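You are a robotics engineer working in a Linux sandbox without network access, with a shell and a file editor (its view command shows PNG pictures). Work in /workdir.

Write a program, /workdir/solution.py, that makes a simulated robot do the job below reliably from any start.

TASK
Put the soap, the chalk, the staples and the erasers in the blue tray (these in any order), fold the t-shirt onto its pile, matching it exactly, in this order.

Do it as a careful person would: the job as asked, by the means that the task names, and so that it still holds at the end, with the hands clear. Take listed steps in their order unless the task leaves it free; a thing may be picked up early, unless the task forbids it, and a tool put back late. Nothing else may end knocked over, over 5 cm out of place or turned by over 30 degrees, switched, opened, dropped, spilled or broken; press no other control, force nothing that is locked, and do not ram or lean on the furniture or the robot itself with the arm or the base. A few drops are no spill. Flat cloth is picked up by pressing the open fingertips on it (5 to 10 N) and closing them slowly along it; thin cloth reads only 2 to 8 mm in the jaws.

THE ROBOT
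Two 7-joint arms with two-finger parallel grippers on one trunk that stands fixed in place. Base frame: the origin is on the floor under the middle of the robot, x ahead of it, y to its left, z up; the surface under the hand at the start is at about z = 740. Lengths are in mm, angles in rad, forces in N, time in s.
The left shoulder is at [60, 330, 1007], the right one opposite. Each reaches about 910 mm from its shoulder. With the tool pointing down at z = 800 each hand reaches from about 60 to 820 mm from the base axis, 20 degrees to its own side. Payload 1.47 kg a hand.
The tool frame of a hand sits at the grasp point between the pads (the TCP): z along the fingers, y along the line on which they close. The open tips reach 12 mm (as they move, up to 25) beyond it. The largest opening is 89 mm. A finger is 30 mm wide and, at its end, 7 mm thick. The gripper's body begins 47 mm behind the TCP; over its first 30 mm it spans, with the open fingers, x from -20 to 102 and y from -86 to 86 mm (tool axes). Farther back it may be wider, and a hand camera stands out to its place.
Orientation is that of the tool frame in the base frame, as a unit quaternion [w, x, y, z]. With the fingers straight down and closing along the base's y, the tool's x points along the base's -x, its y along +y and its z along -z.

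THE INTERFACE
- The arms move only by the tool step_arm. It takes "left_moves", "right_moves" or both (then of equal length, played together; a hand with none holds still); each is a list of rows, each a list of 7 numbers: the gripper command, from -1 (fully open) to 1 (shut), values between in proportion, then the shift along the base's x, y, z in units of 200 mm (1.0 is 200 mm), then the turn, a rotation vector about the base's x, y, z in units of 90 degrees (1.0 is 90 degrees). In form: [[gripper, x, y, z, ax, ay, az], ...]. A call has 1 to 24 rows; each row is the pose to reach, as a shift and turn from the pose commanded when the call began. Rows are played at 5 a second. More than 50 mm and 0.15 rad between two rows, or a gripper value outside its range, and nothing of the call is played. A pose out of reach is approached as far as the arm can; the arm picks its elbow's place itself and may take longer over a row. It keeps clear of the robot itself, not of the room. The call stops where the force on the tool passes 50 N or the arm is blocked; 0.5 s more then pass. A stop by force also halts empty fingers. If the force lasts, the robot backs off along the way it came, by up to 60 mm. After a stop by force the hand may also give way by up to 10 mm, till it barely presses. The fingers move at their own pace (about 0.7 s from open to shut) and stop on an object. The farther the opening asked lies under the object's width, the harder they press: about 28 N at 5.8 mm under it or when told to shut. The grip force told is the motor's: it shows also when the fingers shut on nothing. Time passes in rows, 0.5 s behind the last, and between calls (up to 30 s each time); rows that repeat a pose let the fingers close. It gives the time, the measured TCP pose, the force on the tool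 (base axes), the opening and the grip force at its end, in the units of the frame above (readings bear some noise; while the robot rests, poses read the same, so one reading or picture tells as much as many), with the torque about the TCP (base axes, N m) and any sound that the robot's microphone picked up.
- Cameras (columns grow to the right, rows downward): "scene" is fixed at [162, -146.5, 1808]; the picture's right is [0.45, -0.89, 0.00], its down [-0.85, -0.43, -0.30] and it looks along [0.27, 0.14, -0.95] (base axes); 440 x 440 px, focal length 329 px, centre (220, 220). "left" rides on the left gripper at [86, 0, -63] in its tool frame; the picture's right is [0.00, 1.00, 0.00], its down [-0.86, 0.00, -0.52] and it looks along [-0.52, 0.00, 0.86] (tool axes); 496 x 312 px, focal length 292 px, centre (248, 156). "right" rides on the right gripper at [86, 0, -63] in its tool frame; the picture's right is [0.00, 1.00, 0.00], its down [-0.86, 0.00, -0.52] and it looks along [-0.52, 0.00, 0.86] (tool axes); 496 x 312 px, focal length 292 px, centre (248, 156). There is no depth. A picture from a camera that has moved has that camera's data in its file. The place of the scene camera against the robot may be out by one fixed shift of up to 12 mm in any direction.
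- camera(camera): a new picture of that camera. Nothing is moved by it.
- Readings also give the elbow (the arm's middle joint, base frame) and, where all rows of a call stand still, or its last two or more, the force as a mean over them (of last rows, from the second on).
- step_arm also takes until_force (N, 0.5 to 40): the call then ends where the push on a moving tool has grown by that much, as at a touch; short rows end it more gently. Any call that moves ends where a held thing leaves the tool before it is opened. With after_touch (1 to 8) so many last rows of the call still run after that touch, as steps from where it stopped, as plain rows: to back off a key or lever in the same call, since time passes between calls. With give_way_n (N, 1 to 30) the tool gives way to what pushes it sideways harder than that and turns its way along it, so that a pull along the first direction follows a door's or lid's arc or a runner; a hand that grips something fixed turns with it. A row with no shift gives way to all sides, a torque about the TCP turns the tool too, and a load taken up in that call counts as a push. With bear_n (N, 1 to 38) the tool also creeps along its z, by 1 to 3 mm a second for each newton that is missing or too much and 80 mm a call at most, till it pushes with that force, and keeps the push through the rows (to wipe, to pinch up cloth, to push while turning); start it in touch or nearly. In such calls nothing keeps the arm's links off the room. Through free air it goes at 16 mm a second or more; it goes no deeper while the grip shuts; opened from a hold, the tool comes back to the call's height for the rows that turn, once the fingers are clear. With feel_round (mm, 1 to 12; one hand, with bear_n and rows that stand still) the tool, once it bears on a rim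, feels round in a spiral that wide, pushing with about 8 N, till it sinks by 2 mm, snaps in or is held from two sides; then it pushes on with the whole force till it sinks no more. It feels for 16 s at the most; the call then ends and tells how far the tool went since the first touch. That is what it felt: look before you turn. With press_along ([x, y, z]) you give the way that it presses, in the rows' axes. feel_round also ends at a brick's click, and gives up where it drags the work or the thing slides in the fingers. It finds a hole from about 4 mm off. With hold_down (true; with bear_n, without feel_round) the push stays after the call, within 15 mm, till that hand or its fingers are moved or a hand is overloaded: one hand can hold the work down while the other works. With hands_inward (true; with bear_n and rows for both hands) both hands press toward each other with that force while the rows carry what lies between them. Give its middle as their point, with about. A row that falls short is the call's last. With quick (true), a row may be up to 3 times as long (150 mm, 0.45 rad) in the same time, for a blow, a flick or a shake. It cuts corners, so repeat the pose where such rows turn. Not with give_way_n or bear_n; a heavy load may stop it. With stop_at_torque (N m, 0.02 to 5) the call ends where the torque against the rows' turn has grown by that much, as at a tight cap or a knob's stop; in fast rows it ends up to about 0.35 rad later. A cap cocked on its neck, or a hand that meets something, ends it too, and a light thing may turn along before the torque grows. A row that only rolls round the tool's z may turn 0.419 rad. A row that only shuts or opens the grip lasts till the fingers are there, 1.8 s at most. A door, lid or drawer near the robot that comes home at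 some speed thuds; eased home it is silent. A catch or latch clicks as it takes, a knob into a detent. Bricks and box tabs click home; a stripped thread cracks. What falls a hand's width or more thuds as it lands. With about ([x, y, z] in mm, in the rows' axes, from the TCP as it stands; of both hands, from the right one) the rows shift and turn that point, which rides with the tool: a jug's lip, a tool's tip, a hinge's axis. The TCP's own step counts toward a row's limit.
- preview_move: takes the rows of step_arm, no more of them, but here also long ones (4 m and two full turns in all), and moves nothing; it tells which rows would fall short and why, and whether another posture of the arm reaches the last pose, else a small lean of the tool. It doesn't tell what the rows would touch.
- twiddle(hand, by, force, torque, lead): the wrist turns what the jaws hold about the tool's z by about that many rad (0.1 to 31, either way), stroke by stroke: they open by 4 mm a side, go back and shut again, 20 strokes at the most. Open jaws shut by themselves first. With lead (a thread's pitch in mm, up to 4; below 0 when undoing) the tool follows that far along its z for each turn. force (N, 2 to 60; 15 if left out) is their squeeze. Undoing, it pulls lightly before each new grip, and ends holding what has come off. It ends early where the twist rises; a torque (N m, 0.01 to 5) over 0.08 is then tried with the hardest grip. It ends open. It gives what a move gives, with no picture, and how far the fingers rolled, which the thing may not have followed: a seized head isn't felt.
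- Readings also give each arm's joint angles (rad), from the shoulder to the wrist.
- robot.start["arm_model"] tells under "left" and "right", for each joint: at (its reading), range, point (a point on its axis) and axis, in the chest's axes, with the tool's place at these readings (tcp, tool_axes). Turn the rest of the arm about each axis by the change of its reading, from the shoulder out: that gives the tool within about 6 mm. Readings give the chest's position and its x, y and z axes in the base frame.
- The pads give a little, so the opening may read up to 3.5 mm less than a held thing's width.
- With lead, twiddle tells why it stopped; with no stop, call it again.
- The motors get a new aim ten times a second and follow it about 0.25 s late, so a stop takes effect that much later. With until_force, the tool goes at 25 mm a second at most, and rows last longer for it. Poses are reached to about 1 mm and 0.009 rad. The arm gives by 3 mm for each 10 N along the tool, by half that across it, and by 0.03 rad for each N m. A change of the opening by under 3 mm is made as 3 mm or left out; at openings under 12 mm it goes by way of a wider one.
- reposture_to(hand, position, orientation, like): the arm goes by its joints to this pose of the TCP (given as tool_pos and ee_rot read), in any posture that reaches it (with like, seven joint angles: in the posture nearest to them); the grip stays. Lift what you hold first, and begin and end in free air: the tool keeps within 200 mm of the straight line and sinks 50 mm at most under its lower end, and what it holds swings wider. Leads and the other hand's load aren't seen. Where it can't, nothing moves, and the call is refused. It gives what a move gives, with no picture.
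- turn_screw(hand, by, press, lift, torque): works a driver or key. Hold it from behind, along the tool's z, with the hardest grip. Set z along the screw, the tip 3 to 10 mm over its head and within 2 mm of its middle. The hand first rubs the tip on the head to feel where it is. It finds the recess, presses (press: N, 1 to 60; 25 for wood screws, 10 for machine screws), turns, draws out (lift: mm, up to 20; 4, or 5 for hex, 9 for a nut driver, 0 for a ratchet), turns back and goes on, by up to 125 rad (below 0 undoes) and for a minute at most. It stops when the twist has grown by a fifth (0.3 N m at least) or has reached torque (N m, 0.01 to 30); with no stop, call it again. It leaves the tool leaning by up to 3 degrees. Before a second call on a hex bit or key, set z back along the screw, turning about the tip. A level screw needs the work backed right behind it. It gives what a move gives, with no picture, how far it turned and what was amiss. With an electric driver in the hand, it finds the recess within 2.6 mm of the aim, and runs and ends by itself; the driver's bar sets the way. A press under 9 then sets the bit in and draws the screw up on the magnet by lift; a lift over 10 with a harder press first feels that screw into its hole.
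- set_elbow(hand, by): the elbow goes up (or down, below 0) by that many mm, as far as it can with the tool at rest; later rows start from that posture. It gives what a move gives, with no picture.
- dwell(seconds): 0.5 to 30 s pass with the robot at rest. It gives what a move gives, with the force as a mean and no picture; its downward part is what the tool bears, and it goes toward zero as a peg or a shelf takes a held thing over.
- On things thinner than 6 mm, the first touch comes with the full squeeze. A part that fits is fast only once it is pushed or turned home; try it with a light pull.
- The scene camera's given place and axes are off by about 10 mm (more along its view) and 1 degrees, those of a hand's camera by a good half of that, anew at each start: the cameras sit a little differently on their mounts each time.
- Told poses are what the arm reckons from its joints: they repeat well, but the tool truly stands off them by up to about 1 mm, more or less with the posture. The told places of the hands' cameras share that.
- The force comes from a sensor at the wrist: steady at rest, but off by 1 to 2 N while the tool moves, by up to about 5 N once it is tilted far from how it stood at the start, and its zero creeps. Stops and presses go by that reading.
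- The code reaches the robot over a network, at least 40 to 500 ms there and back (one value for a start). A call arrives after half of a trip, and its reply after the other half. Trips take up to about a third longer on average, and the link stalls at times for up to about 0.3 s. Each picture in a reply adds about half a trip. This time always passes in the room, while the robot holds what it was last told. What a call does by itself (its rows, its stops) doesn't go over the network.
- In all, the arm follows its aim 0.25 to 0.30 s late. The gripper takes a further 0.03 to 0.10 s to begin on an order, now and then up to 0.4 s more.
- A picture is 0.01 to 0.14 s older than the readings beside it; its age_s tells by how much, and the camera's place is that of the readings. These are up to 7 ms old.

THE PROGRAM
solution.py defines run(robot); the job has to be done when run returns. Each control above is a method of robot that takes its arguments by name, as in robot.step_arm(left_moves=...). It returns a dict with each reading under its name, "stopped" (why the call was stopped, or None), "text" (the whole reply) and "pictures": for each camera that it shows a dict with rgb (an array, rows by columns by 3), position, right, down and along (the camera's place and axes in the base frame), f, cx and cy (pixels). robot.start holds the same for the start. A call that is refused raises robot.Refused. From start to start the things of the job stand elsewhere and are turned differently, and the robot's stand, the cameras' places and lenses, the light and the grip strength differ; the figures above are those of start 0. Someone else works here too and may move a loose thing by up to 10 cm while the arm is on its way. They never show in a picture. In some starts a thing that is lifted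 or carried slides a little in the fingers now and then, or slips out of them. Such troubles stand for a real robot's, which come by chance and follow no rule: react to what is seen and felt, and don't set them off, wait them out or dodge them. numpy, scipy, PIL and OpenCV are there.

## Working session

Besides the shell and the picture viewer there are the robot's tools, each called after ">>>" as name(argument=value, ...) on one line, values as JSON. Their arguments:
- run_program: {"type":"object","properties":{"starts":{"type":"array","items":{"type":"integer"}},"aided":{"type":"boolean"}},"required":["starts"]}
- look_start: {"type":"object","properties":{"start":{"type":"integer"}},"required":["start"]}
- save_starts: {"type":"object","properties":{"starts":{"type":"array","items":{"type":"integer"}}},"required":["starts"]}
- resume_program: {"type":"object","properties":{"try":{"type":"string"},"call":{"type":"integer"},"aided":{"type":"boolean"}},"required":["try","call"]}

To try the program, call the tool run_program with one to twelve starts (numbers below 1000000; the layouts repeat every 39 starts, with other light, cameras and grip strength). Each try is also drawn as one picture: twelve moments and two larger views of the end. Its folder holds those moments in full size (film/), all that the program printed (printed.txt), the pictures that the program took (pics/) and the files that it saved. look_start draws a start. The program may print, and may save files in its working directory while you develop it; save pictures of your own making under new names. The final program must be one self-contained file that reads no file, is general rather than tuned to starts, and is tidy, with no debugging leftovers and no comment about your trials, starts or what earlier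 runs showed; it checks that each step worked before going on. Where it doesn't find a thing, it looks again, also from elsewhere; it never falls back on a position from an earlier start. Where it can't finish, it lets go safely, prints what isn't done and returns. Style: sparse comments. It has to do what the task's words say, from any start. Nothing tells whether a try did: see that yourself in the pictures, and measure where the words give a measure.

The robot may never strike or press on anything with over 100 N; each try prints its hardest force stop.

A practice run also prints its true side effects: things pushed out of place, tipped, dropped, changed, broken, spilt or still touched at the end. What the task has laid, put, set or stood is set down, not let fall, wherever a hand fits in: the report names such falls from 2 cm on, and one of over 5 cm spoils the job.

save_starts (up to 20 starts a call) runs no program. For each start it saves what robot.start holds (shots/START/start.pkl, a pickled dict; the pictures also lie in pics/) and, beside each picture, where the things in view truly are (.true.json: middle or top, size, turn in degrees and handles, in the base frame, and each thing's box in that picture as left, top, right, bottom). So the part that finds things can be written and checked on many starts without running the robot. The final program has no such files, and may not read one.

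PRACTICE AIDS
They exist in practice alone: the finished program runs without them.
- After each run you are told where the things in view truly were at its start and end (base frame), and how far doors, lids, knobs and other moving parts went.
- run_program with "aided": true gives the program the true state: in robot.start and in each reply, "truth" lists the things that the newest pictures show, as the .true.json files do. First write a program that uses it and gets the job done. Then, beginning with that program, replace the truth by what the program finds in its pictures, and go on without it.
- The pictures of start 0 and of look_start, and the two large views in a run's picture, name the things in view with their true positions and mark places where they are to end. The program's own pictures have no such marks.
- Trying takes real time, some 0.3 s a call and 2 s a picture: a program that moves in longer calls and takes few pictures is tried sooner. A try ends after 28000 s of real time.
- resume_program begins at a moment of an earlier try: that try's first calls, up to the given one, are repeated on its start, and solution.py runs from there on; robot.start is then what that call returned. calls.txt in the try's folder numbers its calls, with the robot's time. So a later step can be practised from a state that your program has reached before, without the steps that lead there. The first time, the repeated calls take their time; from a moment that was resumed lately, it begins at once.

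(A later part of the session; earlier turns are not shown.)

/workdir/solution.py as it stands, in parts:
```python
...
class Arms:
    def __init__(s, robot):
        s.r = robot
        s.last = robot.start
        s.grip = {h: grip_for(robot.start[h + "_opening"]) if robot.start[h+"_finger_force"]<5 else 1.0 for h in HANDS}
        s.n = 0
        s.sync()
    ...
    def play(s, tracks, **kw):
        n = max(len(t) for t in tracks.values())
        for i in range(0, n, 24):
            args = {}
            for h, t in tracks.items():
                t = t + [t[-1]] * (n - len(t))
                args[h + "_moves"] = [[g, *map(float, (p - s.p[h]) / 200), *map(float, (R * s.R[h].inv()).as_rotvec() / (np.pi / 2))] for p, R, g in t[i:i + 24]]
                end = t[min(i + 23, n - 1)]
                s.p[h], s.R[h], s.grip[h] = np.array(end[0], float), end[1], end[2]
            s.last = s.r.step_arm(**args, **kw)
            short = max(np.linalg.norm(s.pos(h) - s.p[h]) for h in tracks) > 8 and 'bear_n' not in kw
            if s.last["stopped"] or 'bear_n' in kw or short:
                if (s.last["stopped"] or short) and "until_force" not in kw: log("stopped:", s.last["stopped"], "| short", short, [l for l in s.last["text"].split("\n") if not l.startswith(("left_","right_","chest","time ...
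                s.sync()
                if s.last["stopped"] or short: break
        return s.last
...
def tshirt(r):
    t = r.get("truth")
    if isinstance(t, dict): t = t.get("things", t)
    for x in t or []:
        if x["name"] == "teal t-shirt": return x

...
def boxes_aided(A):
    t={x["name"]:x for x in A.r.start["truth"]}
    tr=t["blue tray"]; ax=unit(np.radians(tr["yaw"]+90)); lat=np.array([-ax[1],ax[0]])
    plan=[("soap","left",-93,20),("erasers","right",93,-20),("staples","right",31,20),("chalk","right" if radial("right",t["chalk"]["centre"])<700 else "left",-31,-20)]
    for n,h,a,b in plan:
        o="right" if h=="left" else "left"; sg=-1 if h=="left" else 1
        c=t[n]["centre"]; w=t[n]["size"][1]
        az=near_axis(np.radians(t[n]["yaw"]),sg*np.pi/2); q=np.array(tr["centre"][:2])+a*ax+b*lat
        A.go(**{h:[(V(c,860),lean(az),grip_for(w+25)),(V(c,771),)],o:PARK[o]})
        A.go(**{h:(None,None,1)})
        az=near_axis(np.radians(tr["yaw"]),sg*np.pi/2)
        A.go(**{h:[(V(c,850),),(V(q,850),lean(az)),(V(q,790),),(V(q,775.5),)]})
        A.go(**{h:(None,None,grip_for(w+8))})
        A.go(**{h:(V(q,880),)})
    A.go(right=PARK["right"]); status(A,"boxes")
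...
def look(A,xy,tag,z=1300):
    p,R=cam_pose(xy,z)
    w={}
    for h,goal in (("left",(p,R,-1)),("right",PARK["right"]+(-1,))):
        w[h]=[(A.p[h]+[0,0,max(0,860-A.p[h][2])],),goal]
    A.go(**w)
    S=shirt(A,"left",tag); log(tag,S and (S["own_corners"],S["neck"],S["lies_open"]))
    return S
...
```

View /workdir/v/a.png

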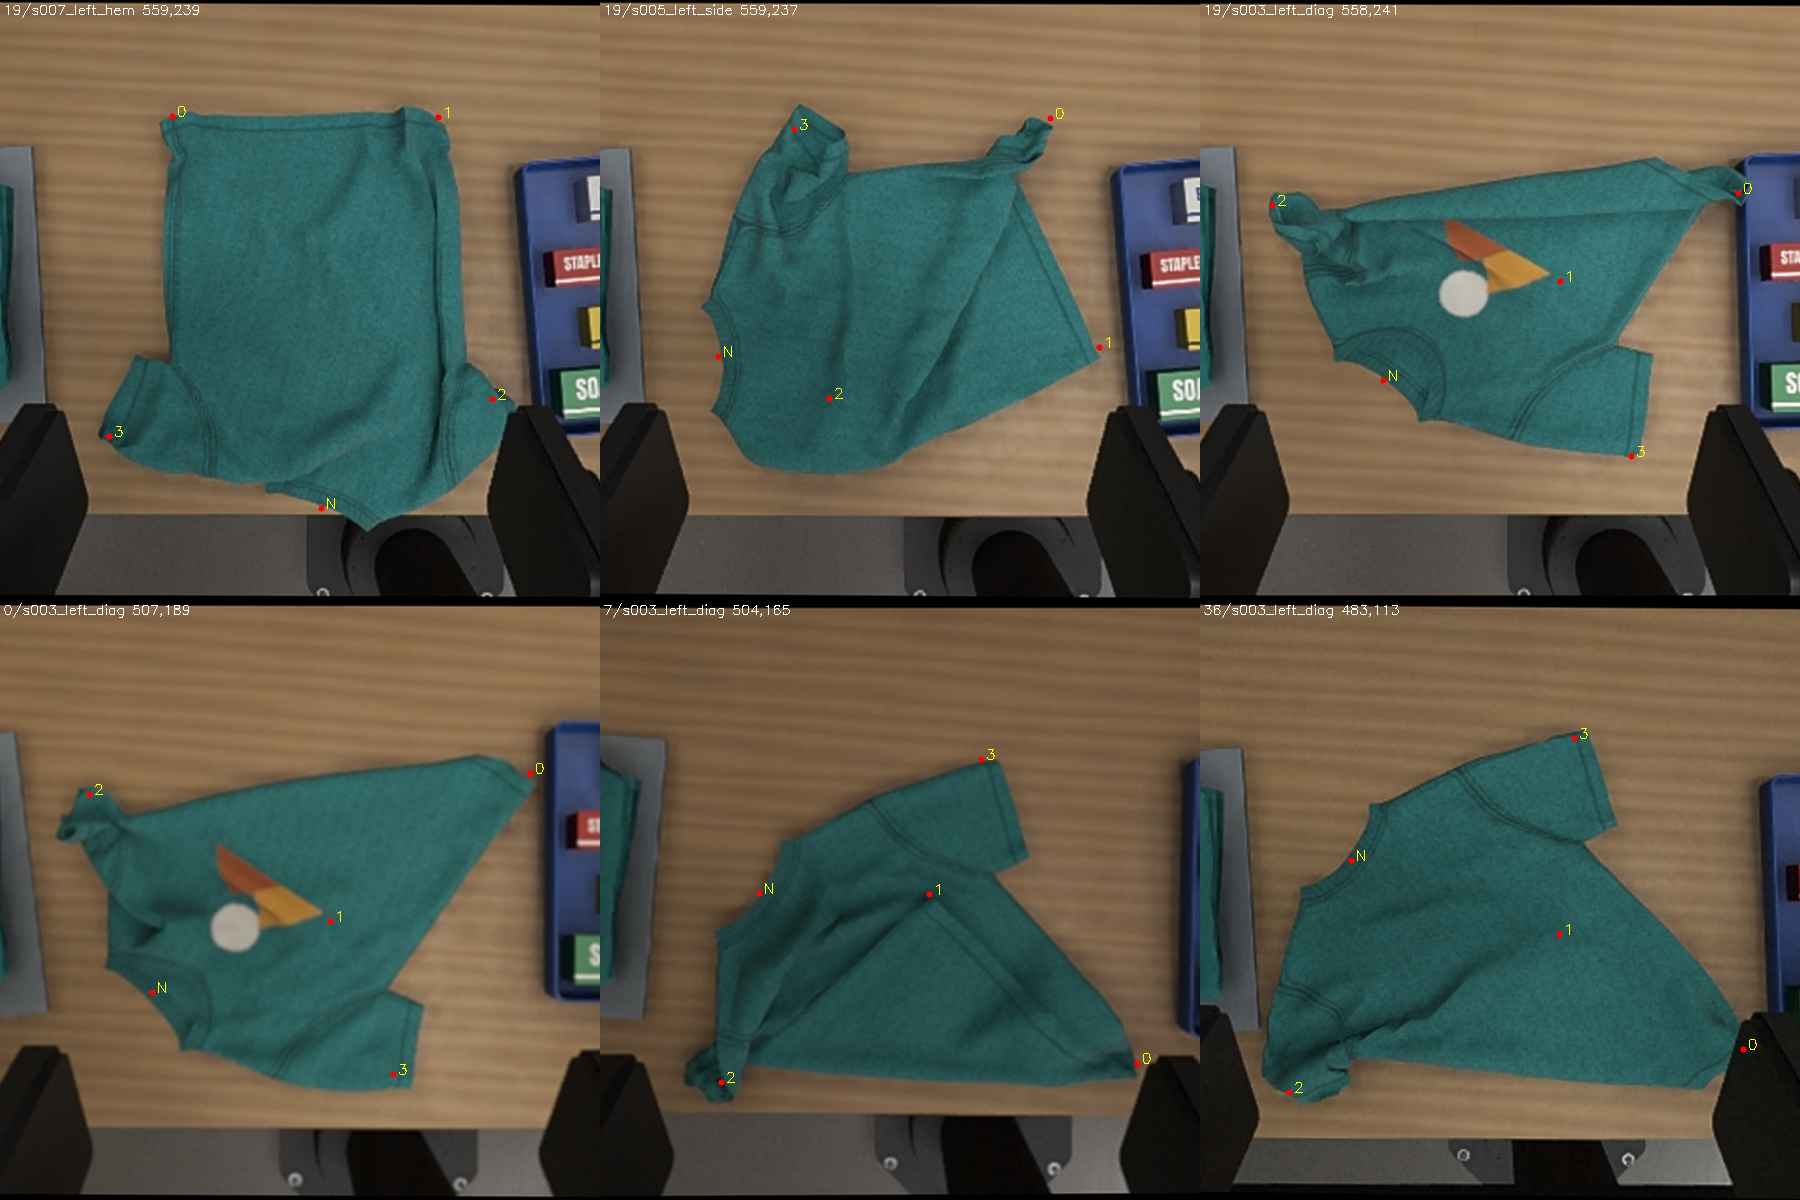

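```bash
cd /workdir; cat > dev/b2.py <<'E'
import numpy as np, cv2, pickle, time
from scipy import ndimage as ndi
from scipy.spatial.transform import Rotation as Rot

HANDS = ("left", "right")
SIDE = {"left": 1, "right": -1}
SHOULDER = {"left": np.array([60., 330, 1007]), "right": np.array([60., -330, 1007])}
TABLE = 740.0
TIP = 24.0
T0=time.time()
def log(*a):
    with open("log.txt","a") as f: print("[%.0f]"%(time.time()-T0),*a,file=f)
def wrap(a): return (a+np.pi)%(2*np.pi)-np.pi
def near_axis(a,ref): return ref+wrap(2*(a-ref))/2
def at(xy,z): return np.array([xy[0],xy[1],z],float)
def unit(a): return np.array([np.cos(a),np.sin(a)])
def angle(v): return float(np.arctan2(v[1],v[0]))
def norm(v): return float(np.linalg.norm(v))
def hat(v): return np.asarray(v,float)/max(norm(v),1e-9)
def perp(v): return np.array([-v[1],v[0]])
def grip_for(mm): return float(np.clip(1 - 2 * mm / 89.0, -1, 1))
def bearing(h,p): return angle(np.asarray(p[:2])-SHOULDER[h][:2])
def radial(h,p): return norm(np.asarray(p[:2])-SHOULDER[h][:2])
def orient(yaw,tilt=0.0,toward=None):
    toward=yaw if toward is None else toward
    return Rot.from_rotvec(-tilt*at(perp(unit(toward)),0))*Rot.from_euler("z",yaw)*Rot.from_quat([1,0,0,0])
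def stretch(h,tip,R):
    z=R.apply([0,0,1.]); d=np.asarray(tip)-(247+TIP)*z-SHOULDER[h]
    a=d@z
    return float(np.hypot(a,norm(d-a*z)-76))
REACH=628
def carry(h,tip,yaw,least=0.0):
    b=bearing(h,tip)
    for t in np.arange(least,1.2,0.02):
        R=orient(yaw,t,b)
        if stretch(h,tip,R)<REACH: break
    return np.array(tip,float),R
def level_grasp(h,tip,yaw):
    best=None
    for dy in np.arange(-1.5,1.51,0.1):
        y=yaw+dy; s=1 if np.cos(y-bearing(h,tip))>0 else -1
        for t in np.arange(0,0.85 if s>0 else 0.4,0.04):
            if stretch(h,tip,orient(y,s*t))<REACH+6:
                c=abs(dy)+1.2*t
                if best is None or c<best[0]: best=(c,y,s*t)
                break
    return best

class Arms:
    def __init__(s, robot):
        s.r = robot; s.last = robot.start; s.n = 0
        s.grip = {h: -1.0 for h in HANDS}
        s.sync()
    def sync(s):
        s.p = {h: s.pos(h) for h in HANDS}
        s.R = {h: Rot.from_quat(np.roll(s.last[h + "_ee_rot"], -1)) for h in HANDS}
    def pos(s, h): return np.array(s.last[h + "_tool_pos"], float)
    def tip(s,h): return s.p[h]+s.R[h].apply([0,0,TIP])
    def play(s, tracks, **kw):
        n = max(len(t) for t in tracks.values())
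        for i in range(0, n, 24):
            args = {}
            for h, t in tracks.items():
                args[h + "_moves"] = [[float(g), *map(float, (p - s.p[h]) / 200), *map(float, (R * s.R[h].inv()).as_rotvec() / (np.pi / 2))] for p, R, g in t[i:i + 24]]
                s.p[h], s.R[h], s.grip[h] = t[min(i + 23, n - 1)]
            s.last = s.r.step_arm(**args, **kw)
            bad = s.last["stopped"] or "out of reach" in s.last["text"]
            if bad or kw: s.sync()
            if bad:
                log("STOP", s.last["stopped"], [l[:200] for l in s.last["text"].split("\n") if "out of reach" in l], s.last["left_joint angles"], s.last["right_joint angles"])
                return False
        return True
    def go(s, goals, step=46.0, hold=0, **kw):
        """goals: hand -> list of (fingertip, R, grip); None keeps the former value"""
        cur = {h: (s.tip(h), s.R[h], s.grip[h]) for h in goals}
        tr = {h: [] for h in goals}
        for k in range(max(len(g) for g in goals.values())):
            nxt, n = {}, 1
            for h, g in goals.items():
                w = tuple(g[min(k, len(g) - 1)]) + (None,) * 3
                nxt[h] = tuple(c if v is None else v for c, v in zip(cur[h], w))
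                turn = (nxt[h][1] * cur[h][1].inv()).magnitude()
                n = max(n, int(np.ceil((norm(nxt[h][0] - cur[h][0])+TIP*turn) / step)), int(np.ceil(turn / 0.145)))
            for h in goals:
                (p0,R0,g0),(p1,R1,g1)=cur[h],nxt[h]
                rv = (R1 * R0.inv()).as_rotvec()
                for f in np.arange(1, n + 1)/n:
                    R=Rot.from_rotvec(rv * f) * R0
                    tr[h].append((p0 + f * (p1 - p0)-R.apply([0,0,TIP]), R, g1))
            cur = nxt
        for h in goals: tr[h] += [tr[h][-1]] * hold
        return s.play(tr, **kw)
    def repost(s,h,tip,R,like):
        s.last = s.r.reposture_to(hand=h, position=[float(v) for v in tip-R.apply([0,0,TIP])], orientation=[float(v) for v in np.roll(R.as_quat(), 1)], like=like)
        s.sync()
    def shot(s, cam, tag=""):
        r = s.r.camera(camera=cam)
        p = r["pictures"][cam]
        s.n += 1; s.truth=r.get("truth")
        pickle.dump({"pic": p, "truth": s.truth, "last": {k: v for k, v in s.last.items() if k not in ("pictures", "arm_model")}}, open(f"s{s.n:03d}_{cam}_{tag}.pkl", "wb"))
        return p
    def status(s,tag):
        L=s.last
        log(tag,"t=%.1f"%L["time"],*[f"{h[0]}:{np.round(s.tip(h)).astype(int).tolist()} F{L[h+'_contact_force']} o{L[h+'_opening']} g{L[h+'_finger_force']}" for h in HANDS])

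def project(p,P):
    d=np.asarray(P,float)-p["position"]; z=d@p["along"]
    return np.stack([p["cx"]+p["f"]*(d@p["right"])/z,p["cy"]+p["f"]*(d@p["down"])/z],-1)
E
cat > dev/e6.py <<'E'
HOME=[0.2,-0.3,0,1.6,0,1.3,0]
PARK={"left":(np.array([400,450,1000.]),orient(0,0.1)),"right":(np.array([400,-330,1000.]),orient(0.2,0.1))}
def eye(xy,z,yaw=0.0,tilt=0.544):
    R=orient(yaw,tilt)
    return at(xy,z)-R.apply([86,0,-63-TIP]),R
def tshirt(t):
    for x in t or []:
        if x["name"]=="teal t-shirt": return x
def tidy(A,h):
    q=A.last[h+"_joint angles"]
    if abs(q[2])>1.1 or q[5]<0.3 or abs(q[4])>1.4:
        A.repost(h,A.tip(h),A.R[h],HOME); log("repost",h,q,A.last[h+"_joint angles"])
def boxes_aided(A):
    t={x["name"]:x for x in A.r.start["truth"]}
    tr=t["blue tray"]; ax=unit(np.radians(tr["yaw"]+90)); lat=perp(ax)
    plan=[("soap","left",-93,20),("erasers","right",93,-20),("staples","right",31,20),("chalk","right" if radial("right",t["chalk"]["centre"])<700 else "left",-31,-20)]
    for n,h,a,b in plan:
      for k in range(3):
        o="right" if h=="left" else "left"; sg=-SIDE[h]
        A.go({o:[PARK[o]]})
        c=t[n]["centre"]; w=t[n]["size"][1]
        az=near_axis(np.radians(t[n]["yaw"]),sg*np.pi/2); q=np.array(tr["centre"][:2])+a*ax+b*lat
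        A.go({h:[(at(c,860),orient(az),-1)]}); A.shot(h,n); t.update({x["name"]:x for x in A.truth}); c=t[n]["centre"]
        az=near_axis(np.radians(t[n]["yaw"]),sg*np.pi/2)
        A.go({h:[(at(c,800),orient(az),grip_for(w+25)),(at(c,747),)]})
        A.go({h:[(None,None,1)]})
        az=near_axis(np.radians(tr["yaw"]),sg*np.pi/2)
        ok=A.go({h:[(at(c,792),),(at(q,795),orient(az)),(at(q,751.5),)]})
        A.go({h:[(None,None,grip_for(w+8)),(at(A.tip(h),860),)]})
        if ok: break
        A.shot(h,n); t.update({x["name"]:x for x in A.truth})
    A.go({"right":[PARK["right"]]}); A.status("boxes")
class Shape: pass
def look(A,tag,c=None,z=1320):
    c=A.mid if c is None else c
    up={h:[(at(A.tip(h),max(A.tip(h)[2],830)),)] for h in HANDS}
    A.go({"left":up["left"]+[eye(c,z)+(-1,)],"right":up["right"]+[PARK["right"]+(-1,)]})
    for h in HANDS: tidy(A,h)
    p=A.shot("left",tag); S=tshirt(A.truth); log("LOOK",tag,"t=%.0f"%A.last["time"],S and (S["own_corners"],S["neck"],S["lies_open"]))
    i=np.arange(-320,320,2.); X,Y=np.meshgrid(c[0]+i,c[1]+i,indexing="ij")
    uv=project(p,np.stack([X,Y,np.full_like(X,745)],-1)).astype(np.float32)-.5
    im=cv2.remap(p["rgb"],uv[...,0],uv[...,1],cv2.INTER_LINEAR).astype(float)+2
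    r,g,b=im.transpose(2,0,1)
    m=(g>1.35*r)&(b<1.2*g)&(b>.7*g)&(g>25)&(Y<A.yl+12)&(Y>A.yr-25)
    m=ndi.binary_opening(m,iterations=1); teal=m.copy()
    lab,n=ndi.label(m); m=ndi.binary_fill_holes(lab==1+np.argmax(np.bincount(lab.ravel())[1:]))
    cs=max(cv2.findContours(m.astype(np.uint8),cv2.RETR_EXTERNAL,cv2.CHAIN_APPROX_NONE)[0],key=len)[:,0]
    C=ndi.gaussian_filter1d(np.stack([X[cs[:,1],cs[:,0]],Y[cs[:,1],cs[:,0]]],1),1.5,axis=0,mode="wrap")
    if np.sum(C[:,0]*np.roll(C[:,1],-1)-C[:,1]*np.roll(C[:,0],-1))<0: C=C[::-1]
    s=np.r_[0,np.cumsum(np.linalg.norm(np.diff(np.r_[C,C[:1]],axis=0),axis=1))]; u=np.arange(0,s[-1],2.)
    o=Shape(); o.C=np.stack([np.interp(u,s,np.r_[C[:,k],C[0,k]]) for k in (0,1)],1)
    t=np.roll(o.C,-7,0)-np.roll(o.C,7,0); t/=np.linalg.norm(t,axis=1)[:,None]; o.N=np.stack([t[:,1],-t[:,0]],1)
    o.front=(m&~teal).sum()*4>1200; o.S=S; o.centre=np.array([X[m].mean(),Y[m].mean()]); o.area=m.sum()*4
    o.K=np.array(S["own_corners"]+[S["neck"]])[:,:2]
    return o
def pinch(A,spots,width=44,force=7,lift=0):
    """spots: hand -> (xy, yaw)"""
    w={}; A.yaw=getattr(A,"yaw",{})
    for h,(xy,yaw) in spots.items():
        g=level_grasp(h,at(xy,745),yaw)
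        if g is None: log("unreachable",h,xy); return False
        R=orient(g[1],g[2]); A.yaw[h]=g[1]
        p=at(xy,746+lift+15*abs(np.sin(g[2])))
        mid=carry(h,at((A.tip(h)[:2]+xy)/2,max(880,(A.tip(h)[2]+820)/2)),g[1]/2)
        w[h]=[mid,(p-R.apply([0,0,60]),R,grip_for(width)),(p,)]
    if not A.go(w): return False
    A.go({h:[(None,None,1)] for h in spots},bear_n=force); A.status("pinch")
    return all(A.last[h+"_opening"]>1 for h in spots)
def release(A,hands,w=26):
    A.go({h:[(None,None,grip_for(w))] for h in hands})
def path(h,pts,least=0):
    out=[]
    for (p,y),(q,z) in zip(pts[:-1],pts[1:]):
        n=max(1,int(norm(q-p)/130+abs(z-y)/1.0+.5))
        out+=[carry(h,p+(q-p)*f,y+(z-y)*f,least) for f in np.arange(1,n+1)/n]
    return out
def hang(A,xy,out):
    if not pinch(A,{"left":(xy,near_axis(angle(out)+np.pi/2,bearing("left",xy)))},width=40): release(A,["left"]); return
    a=np.array([A.x0+50,A.yr+110]); b=np.array([A.x0+500,A.yl-60]); d=hat(b-a); y=A.yaw["left"]
    p=A.tip("left")
    A.go({"left":path("left",[(p,y),(at((p[:2]+a)/2,1050),y),(at(a,1290),0)])},hold=2)
    A.go({"left":path("left",[(at(a,1290),0),(at(a+d*40,1220),0),(at(b-d*90,810),0),(at(b,760),0)])}); A.status("laid1")
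    release(A,["left"],40)
    return b
def two(A,a,b,D,drop,slant=0.0,xend=None,width=44):
    """a,b: (xy, outward normal)"""
    cost=lambda l,r: max(radial("right",r[0])-620,0)+max(radial("left",l[0])-620,0)+60*abs(wrap(angle(l[0]-r[0])-2.0))
    if cost(b,a)<cost(a,b): a,b=b,a
    line=angle(a[0]-b[0])
    yl=near_axis(angle(a[1])+np.pi/2,line-0.5)
    yr=near_axis(angle(b[1])+np.pi/2,bearing("right",b[0]) if radial("right",b[0])>660 else line-np.pi+0.8)
    if not pinch(A,{"left":(a[0],yl),"right":(b[0],yr)},width=width): release(A,HANDS); return False
    D0=norm(a[0]-b[0]); D=D or D0
    rel={h:A.yaw[h]-line for h in HANDS}
    f=unit(slant); end=np.array([xend,A.yc]); l1=slant+np.pi/2; line=l1+wrap(line-l1)
    rel={h:A.yaw[h]-line for h in HANDS}
    def pose(c,z,l,d): return {h:carry(h,at(c+SIDE[h]*unit(l)*d/2,z),float(np.clip(rel[h]+l,-2.2,2.2))) for h in HANDS}
    def run(keys,**k):
        ws=[]
        for p,q in zip(keys[:-1],keys[1:]):
            n=max(1,int(np.hypot(norm(q[0]-p[0]),q[1]-p[1])/130+abs(q[2]-p[2])/.4+.5))
            ws+=[pose(*[u+(v-u)*t for u,v in zip(p,q)]) for t in np.arange(1,n+1)/n]
        return A.go({h:[w[h] for w in ws] for h in HANDS},**k)
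    c0=(a[0]+b[0])/2; start=end-f*(drop+70)
    start=start+f*max(0,(270-start[0])/f[0])
    top=TABLE+drop+40
    k=[(c0,750,line,D0),((c0+start)/2,(750+top)/2+40,(line+l1)/2,min(D,D0)),(start,top,l1,D)]
    ok=run(k,hold=3); A.status("hung")
    ok=ok and run([k[-1],(start+f*35,TABLE+drop-20,l1,D),(end-f*90,795,l1,D),(end,756,l1,D)],step=40); A.status("laid2")
    release(A,HANDS,30); return ok
def spot(o,i,inset=15):
    i%=len(o.C); return o.C[i]-o.N[i]*inset,o.N[i]
def nearest(o,p): return int(np.argmin(np.linalg.norm(o.C-p,axis=1)))
def endspot(o,i,inset=15):
    m=o.C[np.linalg.norm(o.C-o.C[i],axis=1)<60].mean(0); d=hat(o.C[i]-m)
    return o.C[i]-d*inset,d
def hemspots(o):
    e=hat(o.K[1]-o.K[0]); n=perp(e); n=n*np.sign(n@(o.K[0]-o.centre))
    return [spot(o,nearest(o,o.K[0]+e*22+n*8)),spot(o,nearest(o,o.K[1]-e*22+n*8))]
def flip(A,p,q,high=0.7,land=14,width=44,lift=0,out=None):
    h="left"; d=hat(q-p); r=norm(q-p)/2
    y=near_axis(angle(d if out is None else out)+np.pi/2,bearing(h,p))
    if not pinch(A,{h:(p,y)},width=width,lift=lift): release(A,[h]); return
    y=A.yaw[h]; n=max(4,int(r/22))
    pts=[at(p+d*r*(1-np.cos(t)),748+high*r*np.sin(t)+(land-8)*t/np.pi) for t in np.linspace(0,np.pi,n+1)[1:]]
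    A.go({h:[carry(h,t,y) for t in pts]}); A.status("flipped"); release(A,[h],22)
    A.go({h:[(A.tip(h)+[0,0,70],)]})
def run(robot):
    A = Arms(robot)
    S=tshirt(robot.start["truth"]); c=np.array(S["centre"]); sx=round(c[0]/50)*50
    var=int(abs(robot.start["left_tool_pos"][0]*10))%2; log("VAR",var)
    A.repost("left",np.array([450,250,1030.]),orient(0,0.3),HOME); A.repost("right",np.array([400,-250,1030.]),orient(0,0.3),HOME)
    A.go({"left":[eye([450,220],1330)],"right":[PARK["right"]]}); A.shot("left","cal0"); T={x["name"]:x for x in A.truth}
    A.go({"left":[eye([420,400],1250,1.57)]}); A.shot("left","cal1"); T.update({x["name"]:x for x in A.truth})
    pile=[x for x in A.truth if x["name"]=="folded teal t-shirt"]; pile=max(pile,key=lambda x:x["centre"][2])
    A.go({"left":[eye([450,220],1200),eye([420,80],1150,-1.57)]}); A.shot("left","cal2")
    A.go({"left":[eye([450,220],1200)]})
    boxes_aided(A)
    tr=T["blue tray"]; A.yr=tr["centre"][1]+85; A.yl=pile["centre"][1]-110; A.yc=(A.yr+A.yl)/2; A.edge=sx-300; A.x0=max(A.edge,250); A.mid=np.array([A.x0+250,A.yc])
    o=look(A,"heap")
    for attempt in range(2):
        i=int(np.argmax(np.linalg.norm(o.C-o.centre,axis=1)))
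        for k in range(3):
            b=hang(A,*endspot(o,i,12)); o=look(A,"long")
            if b is None: i=int(np.argmax(np.linalg.norm(o.C-o.centre,axis=1))); continue
            j=int(np.argmax(o.C@hat(b-o.centre))); i=int(np.argmax(np.linalg.norm(o.C-o.C[j],axis=1))); L=norm(o.C[i]-o.C[j]); log("L",L)
            if L>455: break
        two(A,endspot(o,i),endspot(o,j),L-25,260,slant=-0.45,xend=A.x0+310); o=look(A,"diag")
        i=nearest(o,o.K[4])
        if norm(o.C[i]-o.K[4])<20: break
    xend=min(A.x0+450,max(A.edge+425,700))
    two(A,spot(o,i+62),spot(o,i-62),235,400,xend=xend); o=look(A,"shoulders")
    if o.front or var:
        two(A,*hemspots(o),250,400,xend=xend); o=look(A,"hem")
    if o.front:
        i=nearest(o,o.K[4]); two(A,spot(o,i+62),spot(o,i-62),235,400,xend=xend); o=look(A,"shoulders")
    K=o.K; up=hat(K[4]-(K[0]+K[1])/2); lat=perp(up); N=K[4]
    def mirror(p,s): return p-2*((p-N)@lat-s*92)*lat
    for hem,sl in ((0,3),(1,2)):
        s=np.sign((K[hem]-N)@lat)
        p=o.K[sl]-up*22-s*lat*18
        flip(A,p,mirror(p,s),out=hat(s*lat-up*.6)); o=look(A,"sleeve")
        p=o.K[hem]+up*28-s*lat*10
        flip(A,p,mirror(p,s),high=0.9); o=look(A,"side")
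    u=(o.C-N)@up; v=(o.C-N)@lat; top=u.max(); hem=u[abs(v)<25].min()
    p=N+up*(hem+16); q=N+up*(2*(top-226)-hem-16)
    flip(A,p,q,high=0.75,land=22,width=50); o=look(A,"packet")
    u=(o.C-N)@up; v=(o.C-N)@lat; bot=u[abs(v)<25].min(); v0=(np.percentile(v,5)+np.percentile(v,95))/2
    p=N+up*(bot+20)+lat*v0; P=np.array(pile["centre"][:2]); pa=unit(np.radians(pile["yaw"]+90))
    turn=wrap(angle(pa)-angle(-up)); h="left"
    y=near_axis(angle(up)+np.pi/2,-np.pi/2*np.sign(turn) if abs(turn)>1.5 else 1.0)
    if pinch(A,{h:(p,y)},width=60,force=8,lift=6):
        y=A.yaw[h]; y1=y+turn; far=P+pa*114; near=P-pa*100
        A.go({h:path(h,[(A.tip(h),y),(at(p+up*110,900),y),(at(p+up*180,1030),y)])},step=35,hold=2)
        A.go({"right":[(np.array([A.x0+150,A.yr-100,1000]),orient(1.3,1.1))]}); A.shot("right","carry")
        A.go({h:path(h,[(A.tip(h),y),(at(far+pa*10,1040),y1)])},step=35,hold=3); A.shot("right","carry")
        A.go({h:path(h,[(A.tip(h),y1),(at(far,1005),y1),(at(far-pa*70,950),y1),(at(near+pa*45,835),y1),(at(near,802),y1)])},step=25); A.status("placed")
        release(A,[h],40); A.go({h:[(A.tip(h)+[0,0,80],)]})
    A.yl=2000; look(A,"end",c=P,z=1150); log(tshirt(A.truth))
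    A.go({"left":[(at(P-[0,260],900),orient(1.57,1.2))]}); A.shot("left","endside")
E
cat dev/b2.py dev/e6.py > solution.py; python3 -c "
exec(open('solution.py').read())
print(level_grasp('right',np.array([700,100,745]),0.3),level_grasp('right',np.array([400,100,745]),-1.3),carry('right',[765,110,756],1.57)[1].apply([0,0,1]),orient(0,.5).apply([[0,0,1],[1,0,0]]))"
```

```text
(np.float64(0.33600000000000135), np.float64(0.3000000000000013), np.float64(0.28)) (np.float64(1.3322676295501878e-15), np.float64(-1.2999999999999987), np.float64(-0.0)) [ 0.45062445  0.28124079 -0.84725511] [[ 0.47942554  0.         -0.87758256]
 [ 0.87758256  0.          0.47942554]]
```

>>> run_program(starts=[0,1,3,6,7,9,14,18,19,23,29,36], aided=true)

```text
start 0: the program ran to its end; ended at 262 s after 120 calls; force stops 0; side effects: none; picture: runs/009_start0/film.png
truly, at the start (base frame, mm): soap middle [382.0, 377.0, 754.0], turned -98.0 degrees; soft tray top [518.0, -132.0, 744.0], turned -88.0 degrees; chalk middle [403.0, 259.0, 752.0], turned -92.0 degrees; staples middle [369.0, 123.0, 753.0], turned -116.0 degrees; erasers middle [397.0, 20.0, 755.0], turned -94.0 degrees; teal t-shirt middle [597.0, 204.0, 772.0], its own corners (two of the hem, then the upper outer ends) [[676.0, 209.0, 741.0], [604.0, 200.0, 741.0], [547.0, 302.0, 741.0], [652.0, 127.0, 741.0]], the middle of its top edge [513.0, 226.0, 745.0], 20% lying open; blue tray middle [518.0, -132.0, 755.0], turned -88.0 degrees
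truly, at the end (base frame, mm): soap middle [424.0, -116.0, 758.0], turned -88.0 degrees; soft tray top [518.0, -132.0, 744.0], turned -88.0 degrees; chalk middle [487.0, -153.0, 756.0], turned -88.0 degrees; staples middle [548.0, -111.0, 757.0], turned -88.0 degrees; erasers middle [614.0, -146.0, 759.0], turned -88.0 degrees; teal t-shirt middle [608.0, 520.0, 789.0], its own corners (two of the hem, then the upper outer ends) [[587.0, 532.0, 830.0], [536.0, 577.0, 810.0], [730.0, 608.0, 752.0], [578.0, 507.0, 813.0]], the middle of its top edge [660.0, 394.0, 742.0], 35% lying open; folded teal t-shirt middle [534.0, 561.0, 779.0], turned -81.0 degrees; folded teal t-shirt middle [546.0, 572.0, 758.0], turned -84.0 degrees; pile board middle [531.0, 565.0, 744.0], turned -82.0 degrees; blue tray middle [518.0, -132.0, 755.0], turned -88.0 degrees; soft goods tote middle [712.0, -340.0, 785.0], turned -90.0 degrees

start 1: the program crashed; ended at 213 s after 97 calls; force stops 0; side effects: none; picture: runs/009_start1/film.png
truly, at the start (base frame, mm): soap middle [297.0, 427.0, 754.0], turned -95.0 degrees; soft tray top [458.0, -50.0, 744.0], turned -95.0 degrees; chalk middle [294.0, 284.0, 752.0], turned -103.0 degrees; staples middle [258.0, 185.0, 753.0], turned -102.0 degrees; erasers middle [265.0, 45.0, 755.0], turned -72.0 degrees; teal t-shirt middle [500.0, 276.0, 775.0], its own corners (two of the hem, then the upper outer ends) [[507.0, 320.0, 741.0], [527.0, 270.0, 742.0], [509.0, 161.0, 741.0], [442.0, 316.0, 741.0]], the middle of its top edge [499.0, 247.0, 796.0], 18% lying open; blue tray middle [458.0, -50.0, 755.0], turned -95.0 degrees
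truly, at the end (base frame, mm): soap middle [366.0, -22.0, 758.0], turned -95.0 degrees; soft tray top [458.0, -50.0, 744.0], turned -95.0 degrees; chalk middle [425.0, -65.0, 756.0], turned -95.0 degrees; staples middle [490.0, -33.0, 757.0], turned -95.0 degrees; erasers middle [551.0, -78.0, 759.0], turned -95.0 degrees; teal t-shirt middle [416.0, 438.0, 766.0], its own corners (two of the hem, then the upper outer ends) [[295.0, 366.0, 742.0], [318.0, 443.0, 753.0], [434.0, 517.0, 770.0], [370.0, 465.0, 741.0]], the middle of its top edge [504.0, 501.0, 782.0], 22% lying open; soft goods tote middle [657.0, -290.0, 785.0], turned -90.0 degrees; blue tray middle [458.0, -50.0, 755.0], turned -95.0 degrees
Traceback (most recent call last):
  File "solution.py", line 273, in run
    u=(o.C-N)@up; v=(o.C-N)@lat; top=u.max(); hem=u[abs(v)<25].min()
                                                  ~~~~~~~~~~~~~~~~^^
ValueError: zero-size array to reduction operation minimum which has no identity

start 3: the program ran to its end; ended at 303 s after 132 calls; force stops 0; side effects: none; picture: runs/009_start3/film.png
truly, at the start (base frame, mm): soap middle [415.0, 314.0, 754.0], turned -76.0 degrees; soft tray top [574.0, -169.0, 744.0], turned -94.0 degrees; chalk middle [393.0, 202.0, 752.0], turned -95.0 degrees; staples middle [427.0, 103.0, 753.0], turned -86.0 degrees; erasers middle [392.0, -13.0, 755.0], turned -85.0 degrees; teal t-shirt middle [650.0, 150.0, 775.0], its own corners (two of the hem, then the upper outer ends) [[643.0, 106.0, 741.0], [623.0, 156.0, 742.0], [640.0, 266.0, 741.0], [708.0, 110.0, 741.0]], the middle of its top edge [651.0, 180.0, 796.0], 18% lying open; blue tray middle [574.0, -169.0, 755.0], turned -94.0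 degrees; folded teal t-shirt middle [565.0, 502.0, 779.0], turned -92.0 degrees
truly, at the end (base frame, mm): soap middle [482.0, -143.0, 758.0], turned -94.0 degrees; soft tray top [574.0, -169.0, 744.0], turned -93.0 degrees; chalk middle [542.0, -186.0, 756.0], turned -94.0 degrees; staples middle [606.0, -151.0, 757.0], turned -94.0 degrees; erasers middle [668.0, -196.0, 759.0], turned -94.0 degrees; teal t-shirt middle [537.0, 504.0, 808.0], its own corners (two of the hem, then the upper outer ends) [[582.0, 596.0, 785.0], [640.0, 409.0, 802.0], [516.0, 540.0, 796.0], [604.0, 610.0, 815.0]], the middle of its top edge [627.0, 502.0, 797.0], 27% lying open; folded teal t-shirt middle [565.0, 502.0, 779.0], turned -92.0 degrees; folded teal t-shirt middle [575.0, 502.0, 758.0], turned -95.0 degrees; pile board middle [562.0, 506.0, 744.0], turned -93.0 degrees; blue tray middle [574.0, -169.0, 755.0], turned -93.0 degrees

start 6: the program ran to its end; ended at 355 s after 141 calls; force stops 0; side effects: none; picture: runs/009_start6/film.png
truly, at the start (base frame, mm): soap middle [341.0, 368.0, 754.0], turned -87.0 degrees; soft tray top [504.0, -118.0, 744.0], turned -92.0 degrees; chalk middle [361.0, 243.0, 752.0], turned -119.0 degrees; staples middle [291.0, 123.0, 753.0], turned -90.0 degrees; erasers middle [318.0, -8.0, 755.0], turned -76.0 degrees; teal t-shirt middle [550.0, 226.0, 775.0], its own corners (two of the hem, then the upper outer ends) [[557.0, 270.0, 741.0], [577.0, 220.0, 742.0], [559.0, 111.0, 741.0], [492.0, 266.0, 741.0]], the middle of its top edge [549.0, 197.0, 796.0], 18% lying open; blue tray middle [504.0, -118.0, 755.0], turned -92.0 degrees; soft goods tote middle [662.0, -340.0, 785.0], turned -90.0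 degrees
truly, at the end (base frame, mm): soap middle [410.0, -96.0, 758.0], turned -92.0 degrees; soft tray top [503.0, -118.0, 744.0], turned -91.0 degrees; chalk middle [472.0, -136.0, 756.0], turned -92.0 degrees; erasers middle [597.0, -142.0, 759.0], turned -92.0 degrees; teal t-shirt middle [575.0, 477.0, 784.0], its own corners (two of the hem, then the upper outer ends) [[578.0, 550.0, 795.0], [410.0, 533.0, 799.0], [632.0, 484.0, 742.0], [564.0, 371.0, 761.0]], the middle of its top edge [628.0, 492.0, 795.0], 30% lying open; folded teal t-shirt middle [482.0, 553.0, 779.0], turned -86.0 degrees; folded teal t-shirt middle [494.0, 559.0, 758.0], turned -89.0 degrees; pile board middle [479.0, 558.0, 744.0], turned -88.0 degrees; blue tray middle [503.0, -118.0, 755.0], turned -91.0 degrees; soft goods tote middle [662.0, -340.0, 785.0], turned -90.0 degrees

start 7: the program ran to its end; ended at 281 s after 125 calls; force stops 0; side effects: soft staples on the floor; soft staples was dropped, not set down; staples was let fall 74 cm into its place; picture: runs/009_start7/film.png
truly, at the start (base frame, mm): soap middle [373.0, 331.0, 754.0], turned -112.0 degrees; soft tray top [515.0, -185.0, 744.0], turned -90.0 degrees; chalk middle [377.0, 226.0, 752.0], turned -79.0 degrees; staples middle [368.0, 109.0, 753.0], turned -90.0 degrees; erasers middle [402.0, 4.0, 755.0], turned -55.0 degrees; teal t-shirt middle [603.0, 172.0, 772.0], its own corners (two of the hem, then the upper outer ends) [[524.0, 168.0, 741.0], [596.0, 177.0, 741.0], [652.0, 74.0, 741.0], [548.0, 249.0, 741.0]], the middle of its top edge [687.0, 150.0, 745.0], 21% lying open; blue tray middle [515.0, -185.0, 755.0], turned -90.0 degrees; soft goods tote middle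 [712.0, -390.0, 785.0], turned -90.0 degrees
truly, at the end (base frame, mm): soap middle [422.0, -167.0, 758.0], turned -90.0 degrees; soft tray top [516.0, -184.0, 744.0], turned -90.0 degrees; chalk middle [484.0, -205.0, 756.0], turned -90.0 degrees; erasers middle [611.0, -205.0, 759.0], turned -90.0 degrees; teal t-shirt middle [558.0, 519.0, 806.0], its own corners (two of the hem, then the upper outer ends) [[604.0, 494.0, 798.0], [563.0, 564.0, 791.0], [596.0, 559.0, 792.0], [648.0, 414.0, 749.0]], the middle of its top edge [606.0, 502.0, 800.0], 29% lying open; folded teal t-shirt middle [535.0, 517.0, 779.0], turned -93.0 degrees; folded teal t-shirt middle [545.0, 516.0, 758.0], turned -96.0 degrees; pile board middle [532.0, 521.0, 744.0], turned -94.0 degrees; blue tray middle [516.0, -184.0, 755.0], turned -90.0 degrees; soft goods tote middle [712.0, -390.0, 785.0], turned -90.0 degrees

start 9: the program crashed; ended at 13 s after 6 calls; force stops 0; side effects: none; picture: runs/009_start9/film.png
truly, at the start (base frame, mm): soap middle [352.0, 477.0, 754.0], turned -98.0 degrees; soft tray top [470.0, -38.0, 744.0], turned -90.0 degrees; chalk middle [345.0, 346.0, 752.0], turned -112.0 degrees; staples middle [344.0, 246.0, 753.0], turned -122.0 degrees; erasers middle [301.0, 112.0, 755.0], turned -95.0 degrees; teal t-shirt middle [550.0, 300.0, 775.0], its own corners (two of the hem, then the upper outer ends) [[543.0, 256.0, 741.0], [523.0, 306.0, 742.0], [540.0, 416.0, 741.0], [608.0, 261.0, 741.0]], the middle of its top edge [550.0, 330.0, 796.0], 18% lying open; blue tray middle [470.0, -38.0, 755.0], turned -90.0 degrees; soft goods tote middle [647.0, -241.0, 785.0], turned -91.0 degrees
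truly, at the end (base frame, mm): soap middle [352.0, 477.0, 754.0], turned -98.0 degrees; soft tray top [470.0, -38.0, 744.0], turned -90.0 degrees; chalk middle [345.0, 346.0, 752.0], turned -112.0 degrees; staples middle [344.0, 246.0, 753.0], turned -122.0 degrees; erasers middle [301.0, 112.0, 755.0], turned -95.0 degrees; teal t-shirt middle [550.0, 300.0, 775.0], its own corners (two of the hem, then the upper outer ends) [[543.0, 256.0, 741.0], [523.0, 306.0, 742.0], [540.0, 416.0, 741.0], [608.0, 261.0, 741.0]], the middle of its top edge [550.0, 330.0, 796.0], 18% lying open; soft goods tote middle [647.0, -241.0, 785.0], turned -91.0 degrees; blue tray middle [470.0, -38.0, 755.0], turned -90.0 degrees
Traceback (most recent call last):
  File "solution.py", line 243, in run
    pile=[x for x in A.truth if x["name"]=="folded teal t-shirt"]; pile=max(pile,key=lambda x:x["centre"][2])
                                                                        ~~~^^^^^^^^^^^^^^^^^^^^^^^^^^^^^^^^^^
ValueError: max() iterable argument is empty

start 14: the program ran to its end; ended at 300 s after 133 calls; force stops 0; side effects: none; picture: runs/009_start14/film.png
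truly, at the start (base frame, mm): soap middle [252.0, 378.0, 754.0], turned -72.0 degrees; soft tray top [409.0, -121.0, 744.0], turned -86.0 degrees; chalk middle [253.0, 239.0, 752.0], turned -68.0 degrees; staples middle [289.0, 123.0, 753.0], turned -71.0 degrees; erasers middle [313.0, 32.0, 755.0], turned -88.0 degrees; teal t-shirt middle [497.0, 204.0, 772.0], its own corners (two of the hem, then the upper outer ends) [[576.0, 209.0, 741.0], [504.0, 200.0, 741.0], [447.0, 302.0, 741.0], [552.0, 127.0, 741.0]], the middle of its top edge [413.0, 226.0, 745.0], 20% lying open; blue tray middle [409.0, -121.0, 755.0], turned -86.0 degrees; soft goods tote middle [612.0, -340.0, 785.0], turned -90.0 degrees
truly, at the end (base frame, mm): soap middle [316.0, -108.0, 758.0], turned -86.0 degrees; soft tray top [410.0, -121.0, 744.0], turned -86.0 degrees; chalk middle [381.0, -143.0, 756.0], turned -86.0 degrees; staples middle [439.0, -99.0, 757.0], turned -86.0 degrees; erasers middle [507.0, -135.0, 759.0], turned -86.0 degrees; teal t-shirt middle [420.0, 563.0, 804.0], its own corners (two of the hem, then the upper outer ends) [[387.0, 575.0, 791.0], [315.0, 566.0, 791.0], [489.0, 483.0, 771.0], [525.0, 632.0, 749.0]], the middle of its top edge [462.0, 561.0, 793.0], 32% lying open; folded teal t-shirt middle [393.0, 564.0, 779.0], turned -92.0 degrees; folded teal t-shirt middle [404.0, 565.0, 758.0], turned -95.0 degrees; pile board middle [400.0, 569.0, 744.0], turned -92.0 degrees; soft goods tote middle [612.0, -340.0, 785.0], turned -90.0 degrees; blue tray middle [410.0, -121.0, 755.0], turned -86.0 degrees

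start 18: the program ran to its end; ended at 292 s after 129 calls; force stops 0; side effects: none; picture: runs/009_start18/film.png
truly, at the start (base frame, mm): soap middle [361.0, 359.0, 754.0], turned -114.0 degrees; soft tray top [502.0, -120.0, 744.0], turned -92.0 degrees; chalk middle [325.0, 257.0, 752.0], turned -92.0 degrees; staples middle [318.0, 167.0, 753.0], turned -91.0 degrees; erasers middle [301.0, -11.0, 755.0], turned -93.0 degrees; teal t-shirt middle [553.0, 222.0, 772.0], its own corners (two of the hem, then the upper outer ends) [[474.0, 218.0, 741.0], [546.0, 227.0, 741.0], [602.0, 124.0, 741.0], [498.0, 299.0, 741.0]], the middle of its top edge [637.0, 200.0, 745.0], 21% lying open; blue tray middle [502.0, -120.0, 755.0], turned -92.0 degrees; folded teal t-shirt middle [453.0, 547.0, 779.0], turned -92.0 degrees; soft goods tote middle [673.0, -339.0, 785.0], turned -91.0 degrees; folded teal t-shirt middle [463.0, 547.0, 758.0], turned -95.0 degrees; pile board middle [451.0, 551.0, 744.0], turned -94.0 degrees
truly, at the end (base frame, mm): soap middle [410.0, -98.0, 758.0], turned -92.0 degrees; soft tray top [502.0, -120.0, 744.0], turned -92.0 degrees; chalk middle [471.0, -139.0, 756.0], turned -92.0 degrees; staples middle [534.0, -103.0, 757.0], turned -92.0 degrees; erasers middle [596.0, -144.0, 759.0], turned -92.0 degrees; teal t-shirt middle [410.0, 552.0, 806.0], its own corners (two of the hem, then the upper outer ends) [[526.0, 596.0, 795.0], [518.0, 459.0, 793.0], [369.0, 607.0, 799.0], [399.0, 495.0, 800.0]], the middle of its top edge [525.0, 561.0, 798.0], 27% lying open; folded teal t-shirt middle [449.0, 547.0, 779.0], turned -92.0 degrees; folded teal t-shirt middle [459.0, 548.0, 758.0], turned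 -95.0 degrees; pile board middle [451.0, 551.0, 744.0], turned -94.0 degrees; blue tray middle [502.0, -120.0, 755.0], turned -92.0 degrees; soft goods tote middle [673.0, -339.0, 785.0], turned -91.0 degrees

start 19: the program crashed; ended at 14 s after 6 calls; force stops 0; side effects: none; picture: runs/009_start19/film.png
truly, at the start (base frame, mm): soap middle [455.0, 421.0, 754.0], turned -104.0 degrees; soft tray top [532.0, -84.0, 744.0], turned -86.0 degrees; chalk middle [387.0, 301.0, 752.0], turned -86.0 degrees; staples middle [450.0, 196.0, 753.0], turned -94.0 degrees; erasers middle [435.0, 73.0, 755.0], turned -82.0 degrees; teal t-shirt middle [647.0, 254.0, 772.0], its own corners (two of the hem, then the upper outer ends) [[726.0, 259.0, 741.0], [654.0, 250.0, 741.0], [597.0, 352.0, 741.0], [702.0, 177.0, 741.0]], the middle of its top edge [563.0, 276.0, 745.0], 20% lying open; blue tray middle [532.0, -84.0, 755.0], turned -86.0 degrees
truly, at the end (base frame, mm): soap middle [455.0, 421.0, 754.0], turned -104.0 degrees; soft tray top [532.0, -84.0, 744.0], turned -86.0 degrees; chalk middle [387.0, 301.0, 752.0], turned -86.0 degrees; staples middle [450.0, 196.0, 753.0], turned -94.0 degrees; erasers middle [435.0, 73.0, 755.0], turned -82.0 degrees; teal t-shirt middle [647.0, 254.0, 772.0], its own corners (two of the hem, then the upper outer ends) [[726.0, 259.0, 741.0], [654.0, 250.0, 741.0], [597.0, 352.0, 741.0], [702.0, 177.0, 741.0]], the middle of its top edge [563.0, 276.0, 745.0], 20% lying open; blue tray middle [532.0, -84.0, 755.0], turned -86.0 degrees; soft goods tote middle [762.0, -290.0, 785.0], turned -90.0 degrees
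Traceback (most recent call last):
  File "solution.py", line 243, in run
    pile=[x for x in A.truth if x["name"]=="folded teal t-shirt"]; pile=max(pile,key=lambda x:x["centre"][2])
                                                                        ~~~^^^^^^^^^^^^^^^^^^^^^^^^^^^^^^^^^^
ValueError: max() iterable argument is empty

start 23: the program ran to its end; ended at 362 s after 153 calls; force stops 0; side effects: none; picture: runs/009_start23/film.png
truly, at the start (base frame, mm): soap middle [350.0, 363.0, 754.0], turned -104.0 degrees; soft tray top [544.0, -138.0, 744.0], turned -90.0 degrees; chalk middle [386.0, 262.0, 752.0], turned -70.0 degrees; staples middle [380.0, 154.0, 753.0], turned -118.0 degrees; erasers middle [376.0, 24.0, 755.0], turned -71.0 degrees; teal t-shirt middle [600.0, 200.0, 775.0], its own corners (two of the hem, then the upper outer ends) [[593.0, 156.0, 741.0], [573.0, 206.0, 742.0], [590.0, 316.0, 741.0], [658.0, 161.0, 741.0]], the middle of its top edge [601.0, 230.0, 796.0], 18% lying open; blue tray middle [544.0, -138.0, 755.0], turned -90.0 degrees
truly, at the end (base frame, mm): soap middle [451.0, -119.0, 758.0], turned -90.0 degrees; soft tray top [544.0, -138.0, 744.0], turned -90.0 degrees; chalk middle [513.0, -159.0, 756.0], turned -90.0 degrees; staples middle [575.0, -118.0, 757.0], turned -90.0 degrees; erasers middle [369.0, -64.0, 755.0], turned -98.0 degrees; teal t-shirt middle [485.0, 553.0, 806.0], its own corners (two of the hem, then the upper outer ends) [[371.0, 570.0, 749.0], [493.0, 470.0, 809.0], [506.0, 565.0, 791.0], [610.0, 656.0, 793.0]], the middle of its top edge [600.0, 574.0, 800.0], 29% lying open; folded teal t-shirt middle [525.0, 551.0, 779.0], turned -86.0 degrees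; folded teal t-shirt middle [539.0, 560.0, 758.0], turned -87.0 degrees; pile board middle [526.0, 557.0, 744.0], turned -86.0 degrees; blue tray middle [544.0, -138.0, 755.0], turned -90.0 degrees; soft goods tote middle [719.0, -339.0, 785.0], turned -89.0 degrees

start 29: the program ran to its end; ended at 276 s after 125 calls; force stops 0; side effects: none; picture: runs/009_start29/film.png
truly, at the start (base frame, mm): soap middle [358.0, 428.0, 754.0], turned -112.0 degrees; soft tray top [434.0, -86.0, 744.0], turned -91.0 degrees; chalk middle [316.0, 308.0, 752.0], turned -95.0 degrees; staples middle [345.0, 171.0, 753.0], turned -70.0 degrees; erasers middle [313.0, 73.0, 755.0], turned -66.0 degrees; teal t-shirt middle [553.0, 272.0, 772.0], its own corners (two of the hem, then the upper outer ends) [[474.0, 268.0, 741.0], [546.0, 277.0, 741.0], [602.0, 174.0, 741.0], [498.0, 349.0, 741.0]], the middle of its top edge [637.0, 250.0, 745.0], 21% lying open; blue tray middle [434.0, -86.0, 755.0], turned -91.0 degrees; soft goods tote middle [668.0, -290.0, 785.0], turned -90.0 degrees
truly, at the end (base frame, mm): soap middle [341.0, -65.0, 758.0], turned -91.0 degrees; soft tray top [434.0, -86.0, 744.0], turned -91.0 degrees; chalk middle [404.0, -106.0, 756.0], turned -91.0 degrees; staples middle [465.0, -66.0, 757.0], turned -91.0 degrees; erasers middle [530.0, -108.0, 759.0], turned -91.0 degrees; teal t-shirt middle [435.0, 605.0, 806.0], its own corners (two of the hem, then the upper outer ends) [[517.0, 711.0, 758.0], [484.0, 539.0, 812.0], [448.0, 613.0, 794.0], [461.0, 594.0, 811.0]], the middle of its top edge [563.0, 604.0, 794.0], 27% lying open; folded teal t-shirt middle [488.0, 599.0, 779.0], turned -87.0 degrees;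 folded teal t-shirt middle [499.0, 605.0, 758.0], turned -89.0 degrees; pile board middle [485.0, 604.0, 744.0], turned -88.0 degrees; blue tray middle [434.0, -86.0, 755.0], turned -91.0 degrees; soft goods tote middle [668.0, -290.0, 785.0], turned -90.0 degrees

start 36: the program ran to its end; ended at 345 s after 126 calls; force stops 0; side effects: none; picture: runs/009_start36/film.png
truly, at the start (base frame, mm): soap middle [357.0, 287.0, 754.0], turned -87.0 degrees; soft tray top [468.0, -225.0, 744.0], turned -88.0 degrees; chalk middle [300.0, 156.0, 752.0], turned -97.0 degrees; staples middle [346.0, 37.0, 753.0], turned -116.0 degrees; erasers middle [303.0, -71.0, 755.0], turned -78.0 degrees; teal t-shirt middle [550.0, 126.0, 775.0], its own corners (two of the hem, then the upper outer ends) [[557.0, 170.0, 741.0], [577.0, 120.0, 742.0], [559.0, 11.0, 741.0], [492.0, 166.0, 741.0]], the middle of its top edge [549.0, 97.0, 796.0], 18% lying open; blue tray middle [468.0, -225.0, 755.0], turned -88.0 degrees; soft goods tote middle [662.0, -440.0, 785.0], turned -90.0 degrees
truly, at the end (base frame, mm): soap middle [372.0, -209.0, 758.0], turned -88.0 degrees; soft tray top [465.0, -225.0, 744.0], turned -87.0 degrees; chalk middle [438.0, -246.0, 756.0], turned -88.0 degrees; staples middle [498.0, -204.0, 757.0], turned -88.0 degrees; erasers middle [317.0, -72.0, 755.0], turned -78.0 degrees; teal t-shirt middle [592.0, 432.0, 782.0], its own corners (two of the hem, then the upper outer ends) [[392.0, 452.0, 803.0], [584.0, 442.0, 796.0], [636.0, 341.0, 745.0], [632.0, 485.0, 750.0]], the middle of its top edge [676.0, 373.0, 748.0], 31% lying open; blue tray middle [465.0, -225.0, 755.0], turned -87.0 degrees; folded teal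 t-shirt middle [484.0, 463.0, 779.0], turned -85.0 degrees; folded teal t-shirt middle [496.0, 471.0, 758.0], turned -88.0 degrees; pile board middle [483.0, 468.0, 744.0], turned -86.0 degrees; soft goods tote middle [662.0, -440.0, 785.0], turned -90.0 degrees
```

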